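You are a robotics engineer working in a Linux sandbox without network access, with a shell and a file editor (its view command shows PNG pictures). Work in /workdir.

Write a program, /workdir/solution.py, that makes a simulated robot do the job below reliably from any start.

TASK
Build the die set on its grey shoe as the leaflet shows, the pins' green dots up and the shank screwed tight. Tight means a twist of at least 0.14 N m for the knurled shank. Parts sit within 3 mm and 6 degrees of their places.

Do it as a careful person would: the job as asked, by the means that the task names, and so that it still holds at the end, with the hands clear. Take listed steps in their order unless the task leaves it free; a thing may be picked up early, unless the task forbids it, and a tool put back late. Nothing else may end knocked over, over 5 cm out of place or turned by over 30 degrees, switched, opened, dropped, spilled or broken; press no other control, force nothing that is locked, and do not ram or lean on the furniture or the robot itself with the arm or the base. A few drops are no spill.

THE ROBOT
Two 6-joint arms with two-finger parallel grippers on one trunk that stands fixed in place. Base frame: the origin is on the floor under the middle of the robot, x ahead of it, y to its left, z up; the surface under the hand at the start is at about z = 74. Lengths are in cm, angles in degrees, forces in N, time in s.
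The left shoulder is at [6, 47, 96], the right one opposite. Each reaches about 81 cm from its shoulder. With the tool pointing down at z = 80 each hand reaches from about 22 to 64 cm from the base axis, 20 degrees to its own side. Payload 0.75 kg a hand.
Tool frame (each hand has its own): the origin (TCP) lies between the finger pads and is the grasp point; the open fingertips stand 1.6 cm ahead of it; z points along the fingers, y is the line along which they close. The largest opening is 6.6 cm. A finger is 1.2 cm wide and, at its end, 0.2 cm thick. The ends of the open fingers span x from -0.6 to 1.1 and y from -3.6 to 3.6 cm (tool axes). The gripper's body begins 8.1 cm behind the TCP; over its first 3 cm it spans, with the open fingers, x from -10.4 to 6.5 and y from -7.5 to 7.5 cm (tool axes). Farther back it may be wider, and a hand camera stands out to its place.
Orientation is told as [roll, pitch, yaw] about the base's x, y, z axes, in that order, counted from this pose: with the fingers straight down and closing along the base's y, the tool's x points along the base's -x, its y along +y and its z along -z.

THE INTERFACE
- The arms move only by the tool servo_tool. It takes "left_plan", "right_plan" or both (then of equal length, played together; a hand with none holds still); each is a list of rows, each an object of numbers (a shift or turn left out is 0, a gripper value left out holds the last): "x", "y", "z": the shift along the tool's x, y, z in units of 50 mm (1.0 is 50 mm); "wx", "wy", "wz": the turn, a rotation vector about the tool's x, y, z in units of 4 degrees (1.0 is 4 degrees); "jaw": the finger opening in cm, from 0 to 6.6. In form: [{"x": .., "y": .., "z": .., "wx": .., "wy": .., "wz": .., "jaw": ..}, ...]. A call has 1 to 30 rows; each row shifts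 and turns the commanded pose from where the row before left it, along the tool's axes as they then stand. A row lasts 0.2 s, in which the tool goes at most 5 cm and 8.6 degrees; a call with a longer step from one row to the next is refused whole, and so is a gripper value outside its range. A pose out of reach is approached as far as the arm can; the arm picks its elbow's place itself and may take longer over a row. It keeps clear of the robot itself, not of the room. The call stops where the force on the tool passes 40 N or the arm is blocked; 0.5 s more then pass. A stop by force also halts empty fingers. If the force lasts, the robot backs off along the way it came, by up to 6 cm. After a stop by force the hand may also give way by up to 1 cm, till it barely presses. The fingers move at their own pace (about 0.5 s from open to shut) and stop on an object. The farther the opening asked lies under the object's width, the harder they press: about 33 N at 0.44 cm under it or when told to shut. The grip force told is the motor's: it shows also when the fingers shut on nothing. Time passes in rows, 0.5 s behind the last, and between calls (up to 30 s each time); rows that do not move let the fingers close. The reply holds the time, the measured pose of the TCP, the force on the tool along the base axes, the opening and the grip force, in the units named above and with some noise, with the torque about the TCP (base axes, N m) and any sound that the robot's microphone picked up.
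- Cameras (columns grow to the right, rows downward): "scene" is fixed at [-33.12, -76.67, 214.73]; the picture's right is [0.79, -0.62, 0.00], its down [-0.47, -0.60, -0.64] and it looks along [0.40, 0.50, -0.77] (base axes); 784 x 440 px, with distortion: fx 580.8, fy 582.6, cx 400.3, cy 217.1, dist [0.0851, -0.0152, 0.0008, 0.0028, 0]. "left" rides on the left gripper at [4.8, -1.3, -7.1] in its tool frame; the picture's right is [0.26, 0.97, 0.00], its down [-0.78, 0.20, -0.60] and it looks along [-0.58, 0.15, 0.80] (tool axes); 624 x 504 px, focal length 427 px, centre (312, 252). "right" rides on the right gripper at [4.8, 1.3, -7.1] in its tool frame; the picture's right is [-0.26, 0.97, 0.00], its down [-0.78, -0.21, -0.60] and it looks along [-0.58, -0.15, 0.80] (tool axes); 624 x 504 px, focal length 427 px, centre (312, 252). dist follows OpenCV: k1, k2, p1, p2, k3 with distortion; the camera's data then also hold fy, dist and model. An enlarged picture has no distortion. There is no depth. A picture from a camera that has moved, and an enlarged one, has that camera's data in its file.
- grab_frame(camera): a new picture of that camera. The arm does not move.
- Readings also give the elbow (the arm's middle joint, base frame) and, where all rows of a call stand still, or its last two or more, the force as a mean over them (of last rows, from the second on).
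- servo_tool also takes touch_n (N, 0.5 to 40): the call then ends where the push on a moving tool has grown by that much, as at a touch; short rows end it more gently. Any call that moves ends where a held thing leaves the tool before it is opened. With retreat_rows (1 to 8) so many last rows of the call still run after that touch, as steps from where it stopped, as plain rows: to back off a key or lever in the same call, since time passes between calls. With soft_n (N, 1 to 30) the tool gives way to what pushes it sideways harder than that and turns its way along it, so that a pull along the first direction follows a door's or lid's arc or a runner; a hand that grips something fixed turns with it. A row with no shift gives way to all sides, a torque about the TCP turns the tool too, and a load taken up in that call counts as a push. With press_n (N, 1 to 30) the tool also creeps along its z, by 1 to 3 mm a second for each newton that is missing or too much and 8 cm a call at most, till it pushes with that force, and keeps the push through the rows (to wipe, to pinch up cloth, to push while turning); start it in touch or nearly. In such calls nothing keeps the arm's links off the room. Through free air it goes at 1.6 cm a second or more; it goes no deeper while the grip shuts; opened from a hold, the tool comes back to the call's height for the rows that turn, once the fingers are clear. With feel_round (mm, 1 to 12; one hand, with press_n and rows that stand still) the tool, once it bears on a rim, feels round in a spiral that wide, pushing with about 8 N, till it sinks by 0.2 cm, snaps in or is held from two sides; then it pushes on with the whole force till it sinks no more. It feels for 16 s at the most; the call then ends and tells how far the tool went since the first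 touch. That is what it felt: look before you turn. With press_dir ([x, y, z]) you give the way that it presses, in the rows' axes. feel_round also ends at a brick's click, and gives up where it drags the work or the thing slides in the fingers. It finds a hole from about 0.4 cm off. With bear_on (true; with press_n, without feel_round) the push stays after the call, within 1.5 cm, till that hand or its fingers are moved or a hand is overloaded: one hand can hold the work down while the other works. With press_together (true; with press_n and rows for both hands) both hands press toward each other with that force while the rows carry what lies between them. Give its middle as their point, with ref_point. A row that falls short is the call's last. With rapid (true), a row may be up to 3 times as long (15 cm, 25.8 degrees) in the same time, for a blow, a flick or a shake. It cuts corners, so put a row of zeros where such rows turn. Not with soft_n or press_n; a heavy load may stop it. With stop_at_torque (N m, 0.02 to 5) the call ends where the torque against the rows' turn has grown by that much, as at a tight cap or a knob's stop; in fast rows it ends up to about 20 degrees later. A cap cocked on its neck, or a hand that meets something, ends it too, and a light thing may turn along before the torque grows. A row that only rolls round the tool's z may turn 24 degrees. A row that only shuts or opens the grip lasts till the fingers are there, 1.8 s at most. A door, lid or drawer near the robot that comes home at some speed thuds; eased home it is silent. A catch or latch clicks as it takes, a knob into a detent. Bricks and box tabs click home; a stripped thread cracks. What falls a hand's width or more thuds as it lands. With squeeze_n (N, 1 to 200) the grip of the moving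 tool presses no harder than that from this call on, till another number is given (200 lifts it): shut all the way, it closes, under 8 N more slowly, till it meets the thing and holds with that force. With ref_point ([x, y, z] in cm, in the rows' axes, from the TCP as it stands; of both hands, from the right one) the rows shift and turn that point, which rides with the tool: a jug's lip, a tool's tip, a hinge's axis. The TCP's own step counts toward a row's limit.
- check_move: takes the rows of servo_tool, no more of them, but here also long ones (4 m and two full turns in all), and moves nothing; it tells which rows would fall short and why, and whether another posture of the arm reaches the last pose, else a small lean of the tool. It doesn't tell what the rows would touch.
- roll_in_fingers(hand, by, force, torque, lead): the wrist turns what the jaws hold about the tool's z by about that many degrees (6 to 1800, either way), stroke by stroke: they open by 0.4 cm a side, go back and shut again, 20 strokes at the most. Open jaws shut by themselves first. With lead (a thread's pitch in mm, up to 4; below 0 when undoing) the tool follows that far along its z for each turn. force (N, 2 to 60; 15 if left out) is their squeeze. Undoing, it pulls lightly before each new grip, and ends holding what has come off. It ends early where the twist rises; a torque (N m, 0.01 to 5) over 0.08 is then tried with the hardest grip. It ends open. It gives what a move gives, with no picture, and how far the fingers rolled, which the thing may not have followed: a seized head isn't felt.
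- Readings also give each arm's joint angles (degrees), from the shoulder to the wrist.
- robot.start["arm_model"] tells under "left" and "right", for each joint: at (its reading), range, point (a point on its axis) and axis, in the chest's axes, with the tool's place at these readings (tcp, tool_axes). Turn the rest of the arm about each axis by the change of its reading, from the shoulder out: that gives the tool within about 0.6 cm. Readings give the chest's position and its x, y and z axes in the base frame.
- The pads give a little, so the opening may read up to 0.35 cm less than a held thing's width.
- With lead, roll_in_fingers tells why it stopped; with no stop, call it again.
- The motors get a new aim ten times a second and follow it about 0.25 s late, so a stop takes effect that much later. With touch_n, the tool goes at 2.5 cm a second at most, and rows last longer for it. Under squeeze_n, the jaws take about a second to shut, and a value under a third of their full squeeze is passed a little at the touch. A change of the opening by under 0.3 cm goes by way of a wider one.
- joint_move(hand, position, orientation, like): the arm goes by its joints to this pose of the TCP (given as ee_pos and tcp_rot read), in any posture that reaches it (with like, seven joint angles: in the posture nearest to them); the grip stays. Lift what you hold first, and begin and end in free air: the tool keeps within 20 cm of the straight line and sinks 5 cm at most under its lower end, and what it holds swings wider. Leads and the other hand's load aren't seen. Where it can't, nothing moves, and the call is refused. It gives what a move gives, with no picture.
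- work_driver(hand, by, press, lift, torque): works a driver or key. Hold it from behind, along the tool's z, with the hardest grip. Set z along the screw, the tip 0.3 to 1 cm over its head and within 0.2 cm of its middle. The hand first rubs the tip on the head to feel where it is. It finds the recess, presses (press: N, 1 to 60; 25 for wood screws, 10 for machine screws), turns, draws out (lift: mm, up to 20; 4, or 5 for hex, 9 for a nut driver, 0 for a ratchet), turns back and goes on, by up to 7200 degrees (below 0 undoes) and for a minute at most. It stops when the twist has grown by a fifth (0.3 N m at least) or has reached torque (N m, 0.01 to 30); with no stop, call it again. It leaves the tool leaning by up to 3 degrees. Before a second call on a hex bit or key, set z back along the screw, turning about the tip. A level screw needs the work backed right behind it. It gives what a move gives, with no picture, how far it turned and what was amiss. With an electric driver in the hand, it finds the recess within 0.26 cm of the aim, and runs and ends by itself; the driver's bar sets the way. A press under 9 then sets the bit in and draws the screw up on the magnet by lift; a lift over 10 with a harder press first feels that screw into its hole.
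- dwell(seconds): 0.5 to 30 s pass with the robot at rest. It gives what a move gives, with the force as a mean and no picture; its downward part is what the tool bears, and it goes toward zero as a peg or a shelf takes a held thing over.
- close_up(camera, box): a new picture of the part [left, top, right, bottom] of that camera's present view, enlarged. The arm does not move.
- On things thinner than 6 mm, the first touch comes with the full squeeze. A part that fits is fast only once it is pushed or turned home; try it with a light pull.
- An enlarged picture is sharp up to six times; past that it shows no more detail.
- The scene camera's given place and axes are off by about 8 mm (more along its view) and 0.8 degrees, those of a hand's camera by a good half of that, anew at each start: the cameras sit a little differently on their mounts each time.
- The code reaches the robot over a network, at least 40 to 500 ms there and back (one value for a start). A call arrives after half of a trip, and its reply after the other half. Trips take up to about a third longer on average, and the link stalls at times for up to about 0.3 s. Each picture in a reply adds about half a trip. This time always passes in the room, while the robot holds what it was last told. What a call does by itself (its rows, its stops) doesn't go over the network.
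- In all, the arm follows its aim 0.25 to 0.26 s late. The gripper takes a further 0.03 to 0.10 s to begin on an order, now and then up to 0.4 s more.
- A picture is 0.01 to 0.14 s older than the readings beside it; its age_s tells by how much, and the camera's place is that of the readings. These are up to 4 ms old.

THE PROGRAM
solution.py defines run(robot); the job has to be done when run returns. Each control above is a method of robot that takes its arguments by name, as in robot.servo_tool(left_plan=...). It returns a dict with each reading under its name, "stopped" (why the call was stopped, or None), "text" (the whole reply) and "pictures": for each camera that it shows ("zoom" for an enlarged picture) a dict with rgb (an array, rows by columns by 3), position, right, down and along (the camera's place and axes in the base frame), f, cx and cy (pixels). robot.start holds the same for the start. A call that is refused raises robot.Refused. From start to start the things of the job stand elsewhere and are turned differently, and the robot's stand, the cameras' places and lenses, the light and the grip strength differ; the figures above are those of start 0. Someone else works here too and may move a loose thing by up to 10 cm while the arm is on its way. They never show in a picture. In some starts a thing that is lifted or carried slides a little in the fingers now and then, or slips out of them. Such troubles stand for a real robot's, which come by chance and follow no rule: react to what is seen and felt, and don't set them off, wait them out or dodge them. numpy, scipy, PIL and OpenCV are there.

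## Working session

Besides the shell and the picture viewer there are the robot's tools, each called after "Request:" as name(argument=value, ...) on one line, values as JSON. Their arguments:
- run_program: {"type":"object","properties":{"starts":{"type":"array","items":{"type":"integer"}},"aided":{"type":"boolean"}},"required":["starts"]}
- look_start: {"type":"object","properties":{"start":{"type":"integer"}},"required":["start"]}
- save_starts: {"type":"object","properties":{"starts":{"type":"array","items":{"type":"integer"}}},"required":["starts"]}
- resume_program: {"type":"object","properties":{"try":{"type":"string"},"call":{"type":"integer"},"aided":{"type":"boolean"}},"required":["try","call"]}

Start 0 reads:
clock: 0.0
left_ee_pos: [35.58, 21.85, 106.92]
left_tcp_rot: [0.5, 0.7, -0.1]
left_wrist_force: [0.2, -0.1, 0.5]
left_torque: [0.01, -0.04, -0.03]
left_gripper_width: 6.61
left_finger_force: 0.1
left_joint angles: [40.3, 6.3, 0.0, 80.4, 0.1, 94.2, 40.2]
left_elbow: [13.0, 41.0, 125.19]
right_ee_pos: [27.54, -8.52, 107.85]
right_tcp_rot: [-0.8, 0.4, 0.2]
right_wrist_force: [0.2, 1.0, 1.1]
right_torque: [-0.01, -0.03, -0.06]
right_gripper_width: 6.61
right_finger_force: 0.0
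right_joint angles: [60.7, 17.8, 0.0, 62.5, 0.0, 100.6, 60.5]
right_elbow: [13.29, -34.0, 122.69]
chest position: [0.0, -0.0, 96.01]
chest axes: [[1.0, 0.0, 0.0], [0.0, 1.0, 0.0], [0.0, 0.0, 1.0]]
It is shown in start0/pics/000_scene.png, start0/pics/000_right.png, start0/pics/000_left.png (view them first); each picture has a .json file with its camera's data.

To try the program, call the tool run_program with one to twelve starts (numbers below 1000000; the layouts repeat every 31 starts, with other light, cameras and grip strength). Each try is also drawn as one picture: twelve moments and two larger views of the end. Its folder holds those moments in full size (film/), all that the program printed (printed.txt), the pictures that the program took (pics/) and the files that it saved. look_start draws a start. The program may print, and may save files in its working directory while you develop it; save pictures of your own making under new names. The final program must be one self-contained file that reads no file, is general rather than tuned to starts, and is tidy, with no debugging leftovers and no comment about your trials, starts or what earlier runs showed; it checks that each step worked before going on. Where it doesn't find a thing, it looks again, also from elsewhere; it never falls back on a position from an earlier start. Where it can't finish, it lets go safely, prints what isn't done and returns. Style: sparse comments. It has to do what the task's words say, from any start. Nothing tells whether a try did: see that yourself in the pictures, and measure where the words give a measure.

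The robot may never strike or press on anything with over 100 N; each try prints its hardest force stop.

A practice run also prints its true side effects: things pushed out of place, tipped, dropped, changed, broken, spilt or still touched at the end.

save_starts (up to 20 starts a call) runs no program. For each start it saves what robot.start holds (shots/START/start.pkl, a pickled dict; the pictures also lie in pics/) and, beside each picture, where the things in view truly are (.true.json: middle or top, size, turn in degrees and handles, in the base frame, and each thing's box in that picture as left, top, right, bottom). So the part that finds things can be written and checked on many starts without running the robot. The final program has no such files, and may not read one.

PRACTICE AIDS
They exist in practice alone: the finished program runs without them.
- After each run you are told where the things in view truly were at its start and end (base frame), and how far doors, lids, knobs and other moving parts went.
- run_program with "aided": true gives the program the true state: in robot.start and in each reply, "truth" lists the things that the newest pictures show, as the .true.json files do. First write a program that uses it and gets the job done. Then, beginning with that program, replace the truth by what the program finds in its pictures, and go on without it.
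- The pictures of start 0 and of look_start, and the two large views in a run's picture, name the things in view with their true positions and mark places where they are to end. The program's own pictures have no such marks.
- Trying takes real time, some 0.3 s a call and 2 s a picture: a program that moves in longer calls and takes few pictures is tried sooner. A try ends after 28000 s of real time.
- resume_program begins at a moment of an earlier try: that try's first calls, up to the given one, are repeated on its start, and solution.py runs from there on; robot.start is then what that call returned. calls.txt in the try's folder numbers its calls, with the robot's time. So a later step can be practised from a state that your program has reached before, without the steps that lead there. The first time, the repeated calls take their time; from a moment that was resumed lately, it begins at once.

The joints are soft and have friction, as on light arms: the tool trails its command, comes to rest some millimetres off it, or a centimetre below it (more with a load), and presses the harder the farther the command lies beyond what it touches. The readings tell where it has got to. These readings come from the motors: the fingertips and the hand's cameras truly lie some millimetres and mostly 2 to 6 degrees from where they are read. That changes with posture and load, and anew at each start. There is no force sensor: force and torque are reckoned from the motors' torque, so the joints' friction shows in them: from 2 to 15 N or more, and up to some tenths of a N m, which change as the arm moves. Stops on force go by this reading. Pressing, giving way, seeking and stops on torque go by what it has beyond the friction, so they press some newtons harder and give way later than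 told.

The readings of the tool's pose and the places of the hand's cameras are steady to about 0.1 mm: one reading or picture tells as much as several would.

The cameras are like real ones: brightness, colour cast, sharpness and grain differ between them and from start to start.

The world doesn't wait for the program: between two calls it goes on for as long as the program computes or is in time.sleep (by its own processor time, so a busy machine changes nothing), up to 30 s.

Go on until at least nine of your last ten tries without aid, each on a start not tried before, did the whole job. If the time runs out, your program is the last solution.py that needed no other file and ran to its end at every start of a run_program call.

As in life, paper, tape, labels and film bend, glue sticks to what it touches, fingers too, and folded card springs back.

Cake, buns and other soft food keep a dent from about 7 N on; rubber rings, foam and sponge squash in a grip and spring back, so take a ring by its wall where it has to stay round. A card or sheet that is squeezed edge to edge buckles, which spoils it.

```bash
cd /workdir; ls -laR . | head -50; cat start0/pics/*.json; nproc; free -g; python3 -c "import cv2, numpy, scipy; print(cv2.__version__, numpy.__version__, scipy.__version__)"; python3 --version
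```

```text
.:
total 16
drwxr-xr-x  4 agent agent 4096 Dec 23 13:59 .
drwxr-xr-x 22 root  root  4096 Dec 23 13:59 ..
drwxr-xr-x  2 agent agent 4096 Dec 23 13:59 pics
drwxr-xr-x  3 agent agent 4096 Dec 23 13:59 start0

./pics:
total 8
drwxr-xr-x 2 agent agent 4096 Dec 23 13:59 .
drwxr-xr-x 4 agent agent 4096 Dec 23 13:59 ..

./start0:
total 12
drwxr-xr-x 3 agent agent 4096 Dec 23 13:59 .
drwxr-xr-x 4 agent agent 4096 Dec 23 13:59 ..
drwxr-xr-x 2 agent agent 4096 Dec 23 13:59 pics

./start0/pics:
total 1416
drwxr-xr-x 2 agent agent   4096 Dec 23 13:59 .
drwxr-xr-x 3 agent agent   4096 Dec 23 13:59 ..
-rw-r--r-- 1 agent agent    194 Jan  1  1970 000_left.json
-rw-r--r-- 1 agent agent 461825 Jan  1  1970 000_left.png
-rw-r--r-- 1 agent agent    198 Jan  1  1970 000_right.json
-rw-r--r-- 1 agent agent 458092 Jan  1  1970 000_right.png
-rw-r--r-- 1 agent agent    274 Jan  1  1970 000_scene.json
-rw-r--r-- 1 agent agent 503956 Jan  1  1970 000_scene.png
{"position": [30.92, 20.55, 114.12], "right": [-0.2533, 0.9673, 0.0119], "down": [0.7835, 0.1979, 0.589], "along": [0.5674, 0.1586, -0.808], "f": 427.2, "cx": 312.0, "cy": 252.0, "age_s": 0.119}{"position": [22.75, -7.19, 114.88], "right": [0.2529, 0.9674, -0.0156], "down": [0.7805, -0.1945, 0.5941], "along": [0.5717, -0.1624, -0.8043], "f": 427.2, "cx": 312.0, "cy": 252.0, "age_s": 0.097}{"position": [-33.12, -76.67, 214.73], "right": [0.786, -0.6182, 0.0], "down": [-0.4742, -0.6029, -0.6417], "along": [0.3967, 0.5044, -0.767], "f": 580.8, "cx": 400.3, "cy": 217.1, "fy": 582.6, "dist": [0.0851, -0.0152, 0.0008, 0.0028, 0], "model": "radial", "age_s": 0.095}2
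               total        used        free      shared  buff/cache   available
Mem:               3           0           3           0           0           3
Swap:              0           0           0
4.12.0 2.3.5 1.16.1
Python 3.13.15
```

View /workdir/start0/pics/000_scene.png

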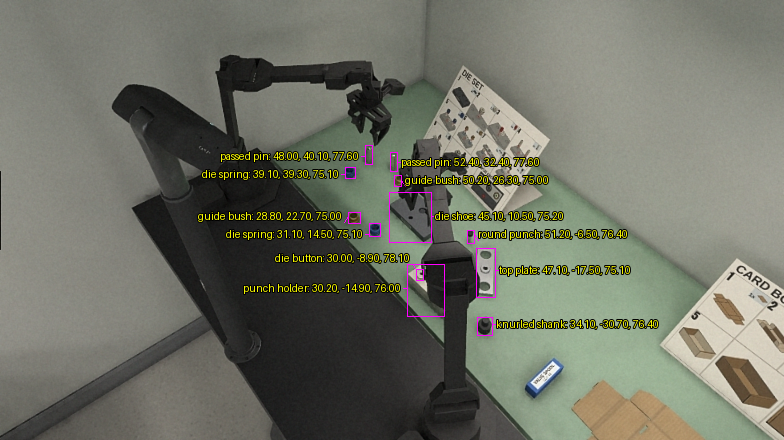

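View /workdir/start0/pics/000_right.png

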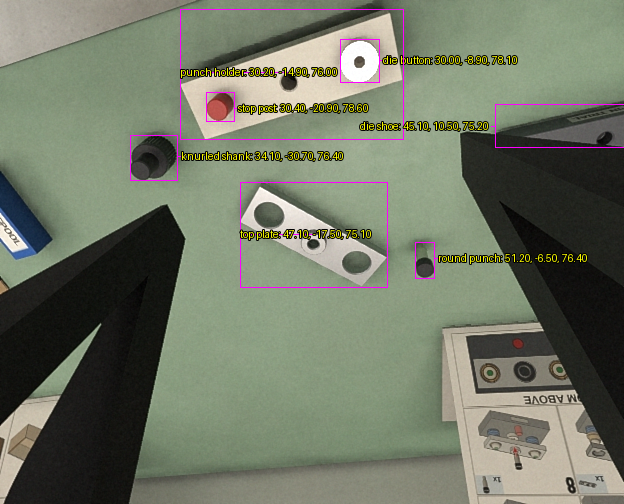

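View /workdir/start0/pics/000_left.png

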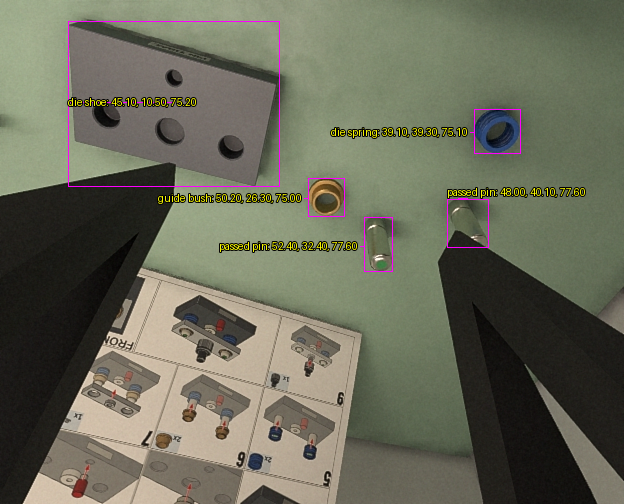

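Request:
save_starts(starts=[0,1,2,3,4,5,6,7,8,9,10,11,12,13,14,15,16,17,18,19])

```text
shots/0: start.pkl, pics/000_scene.true.json, pics/000_right.true.json, pics/000_left.true.json
shots/1: start.pkl, pics/000_scene.true.json, pics/000_right.true.json, pics/000_left.true.json
shots/2: start.pkl, pics/000_scene.true.json, pics/000_right.true.json, pics/000_left.true.json
shots/3: start.pkl, pics/000_scene.true.json, pics/000_right.true.json, pics/000_left.true.json
shots/4: start.pkl, pics/000_scene.true.json, pics/000_right.true.json, pics/000_left.true.json
shots/5: start.pkl, pics/000_scene.true.json, pics/000_right.true.json, pics/000_left.true.json
shots/6: start.pkl, pics/000_scene.true.json, pics/000_right.true.json, pics/000_left.true.json
shots/7: start.pkl, pics/000_scene.true.json, pics/000_right.true.json, pics/000_left.true.json
shots/8: start.pkl, pics/000_scene.true.json, pics/000_right.true.json, pics/000_left.true.json
shots/9: start.pkl, pics/000_scene.true.json, pics/000_right.true.json, pics/000_left.true.json
shots/10: start.pkl, pics/000_scene.true.json, pics/000_right.true.json, pics/000_left.true.json
shots/11: start.pkl, pics/000_scene.true.json, pics/000_right.true.json, pics/000_left.true.json
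shots/12: start.pkl, pics/000_scene.true.json, pics/000_right.true.json, pics/000_left.true.json
shots/13: start.pkl, pics/000_scene.true.json, pics/000_right.true.json, pics/000_left.true.json
shots/14: start.pkl, pics/000_scene.true.json, pics/000_right.true.json, pics/000_left.true.json
shots/15: start.pkl, pics/000_scene.true.json, pics/000_right.true.json, pics/000_left.true.json
shots/16: start.pkl, pics/000_scene.true.json, pics/000_right.true.json, pics/000_left.true.json
shots/17: start.pkl, pics/000_scene.true.json, pics/000_right.true.json, pics/000_left.true.json
shots/18: start.pkl, pics/000_scene.true.json, pics/000_right.true.json, pics/000_left.true.json
shots/19: start.pkl, pics/000_scene.true.json, pics/000_right.true.json, pics/000_left.true.json
```

Request:
look_start(start=1)

```text
clock: 0.0
left_ee_pos: [47.62, 33.62, 99.19]
left_tcp_rot: [0.3, 0.8, -0.2]
left_wrist_force: [-0.3, -0.4, -0.3]
left_torque: [-0.03, 0.0, -0.01]
left_gripper_width: 6.6
left_finger_force: 0.0
left_joint angles: [17.8, 16.6, 0.0, 80.9, 0.0, 83.5, 17.6]
left_elbow: [19.58, 42.61, 123.1]
right_ee_pos: [34.77, -5.84, 99.53]
right_tcp_rot: [-0.9, 0.6, 0.1]
right_wrist_force: [-0.5, -0.2, -0.2]
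right_torque: [-0.04, 0.02, -0.01]
right_gripper_width: 6.6
right_finger_force: 0.0
right_joint angles: [55.0, 31.1, 0.0, 57.2, 0.0, 92.8, 54.8]
right_elbow: [17.79, -30.1, 118.61]
chest position: [0.03, 0.01, 95.98]
chest axes: [[1.0, -0.0002, 0.0], [0.0002, 1.0, 0.0], [0.0, 0.0, 1.0]]
pictures: runs/002_start1/pics/000_scene.png, runs/002_start1/pics/000_right.png, runs/002_start1/pics/000_left.png
```

```bash
cd /workdir; ls -R shots/0; cat shots/0/pics/000_scene.true.json; echo; cat shots/0/pics/000_right.true.json; echo; python3 -c "
import pickle
d=pickle.load(open('shots/0/start.pkl','rb'))
for k,v in d.items():
    if k=='pictures':
        for c,p in v.items(): print(c,{a:(b if a!='rgb' else b.shape) for a,b in p.items()})
    else: print(k,':',v)
"
```

```text
shots/0:
pics
start.pkl

shots/0/pics:
000_left.json
000_left.png
000_left.true.json
000_right.json
000_right.png
000_right.true.json
000_scene.json
000_scene.png
000_scene.true.json
{"time_s": 0.0, "things": [{"name": "passed pin", "centre": [48.0, 40.1, 77.6], "size": [2.2, 2.2, 7.2], "yaw": -26.0, "tilt": 0, "foot_top_z": [74.0, 81.2], "box": [365, 145, 372, 164]}, {"name": "die spring", "centre": [39.1, 39.3, 75.1], "size": [3.4, 3.4, 2.2], "yaw": -96.0, "tilt": 0, "foot_top_z": [74.0, 76.2], "box": [345, 167, 355, 178]}, {"name": "guide bush", "centre": [28.8, 22.7, 75.0], "size": [3.7, 3.7, 2.0], "yaw": 90.0, "tilt": 0, "foot_top_z": [74.0, 76.0], "box": [348, 212, 360, 223]}, {"name": "passed pin", "centre": [52.4, 32.4, 77.6], "size": [2.2, 2.2, 7.2], "yaw": 169.0, "tilt": 0, "foot_top_z": [74.0, 81.2], "box": [390, 152, 397, 171]}, {"name": "die spring", "centre": [31.1, 14.5, 75.1], "size": [3.4, 3.4, 2.2], "yaw": -161.0, "tilt": 0, "foot_top_z": [74.0, 76.2], "box": [369, 223, 380, 236]}, {"name":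 "guide bush", "centre": [50.2, 26.3, 75.0], "size": [3.7, 3.7, 2.0], "yaw": 126.0, "tilt": 0, "foot_top_z": [74.0, 76.0], "box": [394, 175, 401, 186]}, {"name": "die button", "centre": [30.0, -8.9, 78.1], "size": [3.0, 3.0, 2.0], "yaw": -88.0, "tilt": 0, "foot_top_z": [77.1, 79.1], "box": [416, 269, 423, 280]}, {"name": "stop post", "centre": [30.4, -20.9, 78.6], "size": [1.8, 1.8, 3.3], "yaw": -88.0, "tilt": 0, "foot_top_z": [76.9, 80.2]}, {"name": "top plate", "centre": [47.1, -17.5, 75.1], "size": [16.0, 5.0, 2.3], "yaw": -136.0, "tilt": 0, "foot_top_z": [74.0, 76.3], "box": [476, 248, 495, 297]}, {"name": "round punch", "centre": [51.2, -6.5, 76.4], "size": [1.8, 1.8, 4.9], "yaw": -133.0, "tilt": 0, "foot_top_z": [74.0, 78.9], "box": [467, 230, 474, 243]}, {"name": "knurled shank", "centre": [34.1, -30.7, 76.4], "size": [3.6, 3.6, 4.9], "yaw": 62.0, "tilt": 0, "foot_top_z": [74.0, 78.9], "box": [477, 317, 492, 335]}, {"name": "punch holder", "centre": [30.2, -14.9, 76.0], "size": [18.0, 5.0, 4.0], "yaw": -88.0, "tilt": 0, "foot_top_z": [74.0, 78.0], "box": [407, 264, 444, 316]}, {"name": "die shoe", "centre": [45.1, 10.5, 75.2], "size": [17.0, 10.0, 2.5], "yaw": -90.0, "tilt": 0, "foot_top_z": [74.0, 76.5], "box": [389, 192, 431, 242]}]}
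{"time_s": 0.0, "things": [{"name": "passed pin", "centre": [48.0, 40.1, 77.6], "size": [2.2, 2.2, 7.2], "yaw": -26.0, "tilt": 0, "foot_top_z": [74.0, 81.2]}, {"name": "die spring", "centre": [39.1, 39.3, 75.1], "size": [3.4, 3.4, 2.2], "yaw": -96.0, "tilt": 0, "foot_top_z": [74.0, 76.2]}, {"name": "guide bush", "centre": [28.8, 22.7, 75.0], "size": [3.7, 3.7, 2.0], "yaw": 90.0, "tilt": 0, "foot_top_z": [74.0, 76.0]}, {"name": "passed pin", "centre": [52.4, 32.4, 77.6], "size": [2.2, 2.2, 7.2], "yaw": 169.0, "tilt": 0, "foot_top_z": [74.0, 81.2]}, {"name": "die spring", "centre": [31.1, 14.5, 75.1], "size": [3.4, 3.4, 2.2], "yaw": -161.0, "tilt": 0, "foot_top_z": [74.0, 76.2]}, {"name": "guide bush", "centre": [50.2, 26.3, 75.0], "size": [3.7, 3.7, 2.0], "yaw": 126.0, "tilt": 0, "foot_top_z": [74.0, 76.0]}, {"name": "die button", "centre": [30.0, -8.9, 78.1], "size": [3.0, 3.0, 2.0], "yaw": -88.0, "tilt": 0, "foot_top_z": [77.1, 79.1], "box": [340, 39, 379, 82]}, {"name": "stop post", "centre": [30.4, -20.9, 78.6], "size": [1.8, 1.8, 3.3], "yaw": -88.0, "tilt": 0, "foot_top_z": [76.9, 80.2], "box": [206, 92, 234, 121]}, {"name": "top plate", "centre": [47.1, -17.5, 75.1], "size": [16.0, 5.0, 2.3], "yaw": -136.0, "tilt": 0, "foot_top_z": [74.0, 76.3], "box": [240, 182, 387, 287]}, {"name": "round punch", "centre": [51.2, -6.5, 76.4], "size": [1.8, 1.8, 4.9], "yaw": -133.0, "tilt": 0, "foot_top_z": [74.0, 78.9], "box": [415, 242, 434, 278]}, {"name": "knurled shank", "centre": [34.1, -30.7, 76.4], "size": [3.6, 3.6, 4.9], "yaw": 62.0, "tilt": 0, "foot_top_z": [74.0, 78.9], "box": [130, 135, 177, 180]}, {"name": "punch holder", "centre": [30.2, -14.9, 76.0], "size": [18.0, 5.0, 4.0], "yaw": -88.0, "tilt": 0, "foot_top_z": [74.0, 78.0], "box": [180, 9, 403, 139]}, {"name": "die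 shoe", "centre": [45.1, 10.5, 75.2], "size": [17.0, 10.0, 2.5], "yaw": -90.0, "tilt": 0, "foot_top_z": [74.0, 76.5], "box": [495, 104, 624, 147]}]}
stopped : None
text : clock: 0.0
left_ee_pos: [35.58, 21.85, 106.92]
left_tcp_rot: [0.5, 0.7, -0.1]
left_wrist_force: [0.2, -0.1, 0.5]
left_torque: [0.01, -0.04, -0.03]
left_gripper_width: 6.61
left_finger_force: 0.1
left_joint angles: [40.3, 6.3, 0.0, 80.4, 0.1, 94.2, 40.2]
left_elbow: [13.0, 41.0, 125.19]
right_ee_pos: [27.54, -8.52, 107.85]
right_tcp_rot: [-0.8, 0.4, 0.2]
right_wrist_force: [0.2, 1.0, 1.1]
right_torque: [-0.01, -0.03, -0.06]
right_gripper_width: 6.61
right_finger_force: 0.0
right_joint angles: [60.7, 17.8, 0.0, 62.5, 0.0, 100.6, 60.5]
right_elbow: [13.29, -34.0, 122.69]
chest position: [0.0, -0.0, 96.01]
chest axes: [[1.0, 0.0, 0.0], [0.0, 1.0, 0.0], [0.0, 0.0, 1.0]]
clock : 0.0
left_ee_pos : [35.58, 21.85, 106.92]
left_tcp_rot : [0.5, 0.7, -0.1]
left_wrist_force : [0.2, -0.1, 0.5]
left_torque : [0.01, -0.04, -0.03]
left_gripper_width : 6.61
left_finger_force : 0.1
left_joint angles : [40.3, 6.3, 0.0, 80.4, 0.1, 94.2, 40.2]
left_elbow : [13.0, 41.0, 125.19]
right_ee_pos : [27.54, -8.52, 107.85]
right_tcp_rot : [-0.8, 0.4, 0.2]
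right_wrist_force : [0.2, 1.0, 1.1]
right_torque : [-0.01, -0.03, -0.06]
right_gripper_width : 6.61
right_finger_force : 0.0
right_joint angles : [60.7, 17.8, 0.0, 62.5, 0.0, 100.6, 60.5]
right_elbow : [13.29, -34.0, 122.69]
chest position : [0.0, -0.0, 96.01]
chest axes : [[1.0, 0.0, 0.0], [0.0, 1.0, 0.0], [0.0, 0.0, 1.0]]
scene {'position': array([-33.12, -76.67, 214.73]), 'right': array([ 0.786 , -0.6182,  0.    ]), 'down': array([-0.4742, -0.6029, -0.6417]), 'along': array([ 0.3967,  0.5044, -0.767 ]), 'f': 580.8, 'cx': 400.3, 'cy': 217.1, 'fy': 582.6, 'dist': array([ 0.0851, -0.0152,  0.0008,  0.0028,  0.    ]), 'model': 'radial', 'age_s': 0.095, 'rgb': (440, 784, 3)}
right {'position': array([ 22.75,  -7.19, 114.88]), 'right': array([ 0.2529,  0.9674, -0.0156]), 'down': array([ 0.7805, -0.1945,  0.5941]), 'along': array([ 0.5717, -0.1624, -0.8043]), 'f': 427.2, 'cx': 312.0, 'cy': 252.0, 'age_s': 0.097, 'rgb': (504, 624, 3)}
left {'position': array([ 30.92,  20.55, 114.12]), 'right': array([-0.2533,  0.9673,  0.0119]), 'down': array([0.7835, 0.1979, 0.589 ]), 'along': array([ 0.5674,  0.1586, -0.808 ]), 'f': 427.2, 'cx': 312.0, 'cy': 252.0, 'age_s': 0.119, 'rgb': (504, 624, 3)}
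arm_model : {'left': {'at': [40.34, 6.29, 0.0, 80.41, 0.08, 94.22, 40.17], 'range': [[-175.0, 175.0], [-104.0, 70.0], [0.0, 0.0], [2.0, 178.0], [-175.0, 175.0], [-105.0, 126.0], [-175.0, 175.0]], 'point': [[6.0, 47.0, -4.8], [6.0, 47.0, 0.0], [6.0, 47.0, 0.0], [13.02, 41.04, 29.17], [28.24, 28.12, 30.32], [35.85, 21.65, 30.89], [35.71, 21.75, 20.42]], 'axis': [[0.0, 0.0, -1.0], [0.6473, 0.7622, 0.0], [0.0, 0.0, 0.0], [0.6473, 0.7622, 0.0], [-0.761, 0.6462, -0.0576], [0.6474, 0.7622, -0.0013], [0.013, -0.0093, 0.9999]], 'slides': [False, False, False, False, False, False, False], 'tcp': [35.59, 21.84, 10.92], 'tool_axes': [[-0.9999, 0.0022, 0.0122], [0.0023, 1.0, 0.0093], [-0.0122, 0.0093, -0.9999]]}, 'right': {'at': [60.75, 17.81, 0.0, 62.48, 0.01, 100.64, 60.5], 'range': [[-175.0, 175.0], [-104.0, 70.0], [0.0, 0.0], [2.0, 178.0], [-175.0, 175.0], [-105.0, 126.0], [-175.0, 175.0]], 'point': [[6.0, -47.0, -4.81], [6.0, -47.0, 0.0], [6.0, -47.0, 0.0], [13.25, -34.05, 26.74], [22.89, -16.85, 30.12], [27.7, -8.25, 31.8], [27.62, -8.4, 21.33]], 'axis': [[0.0, 0.0, 1.0], [-0.8725, 0.4887, 0.0], [0.0, 0.0, 0.0], [-0.8725, 0.4887, 0.0], [0.4817, 0.86, 0.1688], [-0.8725, 0.4886, 0.0001], [-0.008, -0.014, -0.9999]], 'slides': [False, False, False, False, False, False, False], 'tcp': [27.55, -8.53, 11.83], 'tool_axes': [[-1.0, -0.0034, 0.0072], [-0.0035, 0.9999, -0.014], [-0.0072, -0.014, -0.9999]]}}
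```

View /workdir/runs/002_start1/pics/000_scene.png

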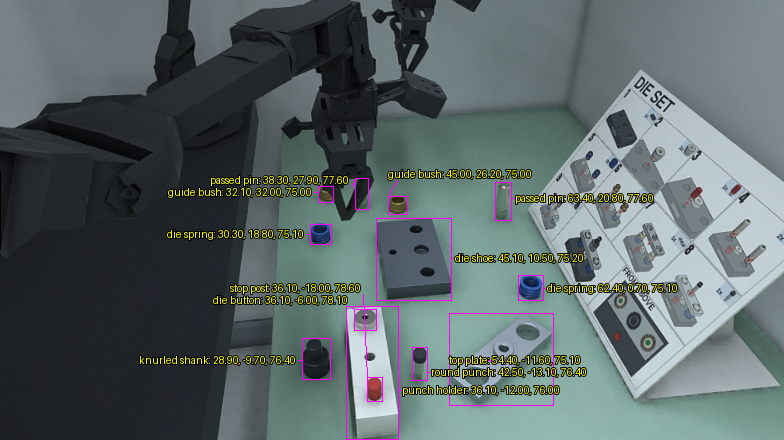

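Request:
save_starts(starts=[20,21,22,23,24,25,26,27,28,29,30,31,32,33,34,35,36,37,38,39])

```text
shots/20: start.pkl, pics/000_scene.true.json, pics/000_right.true.json, pics/000_left.true.json
shots/21: start.pkl, pics/000_scene.true.json, pics/000_right.true.json, pics/000_left.true.json
shots/22: start.pkl, pics/000_scene.true.json, pics/000_right.true.json, pics/000_left.true.json
shots/23: start.pkl, pics/000_scene.true.json, pics/000_right.true.json, pics/000_left.true.json
shots/24: start.pkl, pics/000_scene.true.json, pics/000_right.true.json, pics/000_left.true.json
shots/25: start.pkl, pics/000_scene.true.json, pics/000_right.true.json, pics/000_left.true.json
shots/26: start.pkl, pics/000_scene.true.json, pics/000_right.true.json, pics/000_left.true.json
shots/27: start.pkl, pics/000_scene.true.json, pics/000_right.true.json, pics/000_left.true.json
shots/28: start.pkl, pics/000_scene.true.json, pics/000_right.true.json, pics/000_left.true.json
shots/29: start.pkl, pics/000_scene.true.json, pics/000_right.true.json, pics/000_left.true.json
shots/30: start.pkl, pics/000_scene.true.json, pics/000_right.true.json, pics/000_left.true.json
shots/31: start.pkl, pics/000_scene.true.json, pics/000_right.true.json, pics/000_left.true.json
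shots/32: start.pkl, pics/000_scene.true.json, pics/000_right.true.json, pics/000_left.true.json
shots/33: start.pkl, pics/000_scene.true.json, pics/000_right.true.json, pics/000_left.true.json
shots/34: start.pkl, pics/000_scene.true.json, pics/000_right.true.json, pics/000_left.true.json
shots/35: start.pkl, pics/000_scene.true.json, pics/000_right.true.json, pics/000_left.true.json
shots/36: start.pkl, pics/000_scene.true.json, pics/000_right.true.json, pics/000_left.true.json
shots/37: start.pkl, pics/000_scene.true.json, pics/000_right.true.json, pics/000_left.true.json
shots/38: start.pkl, pics/000_scene.true.json, pics/000_right.true.json, pics/000_left.true.json
shots/39: start.pkl, pics/000_scene.true.json, pics/000_right.true.json, pics/000_left.true.json
```

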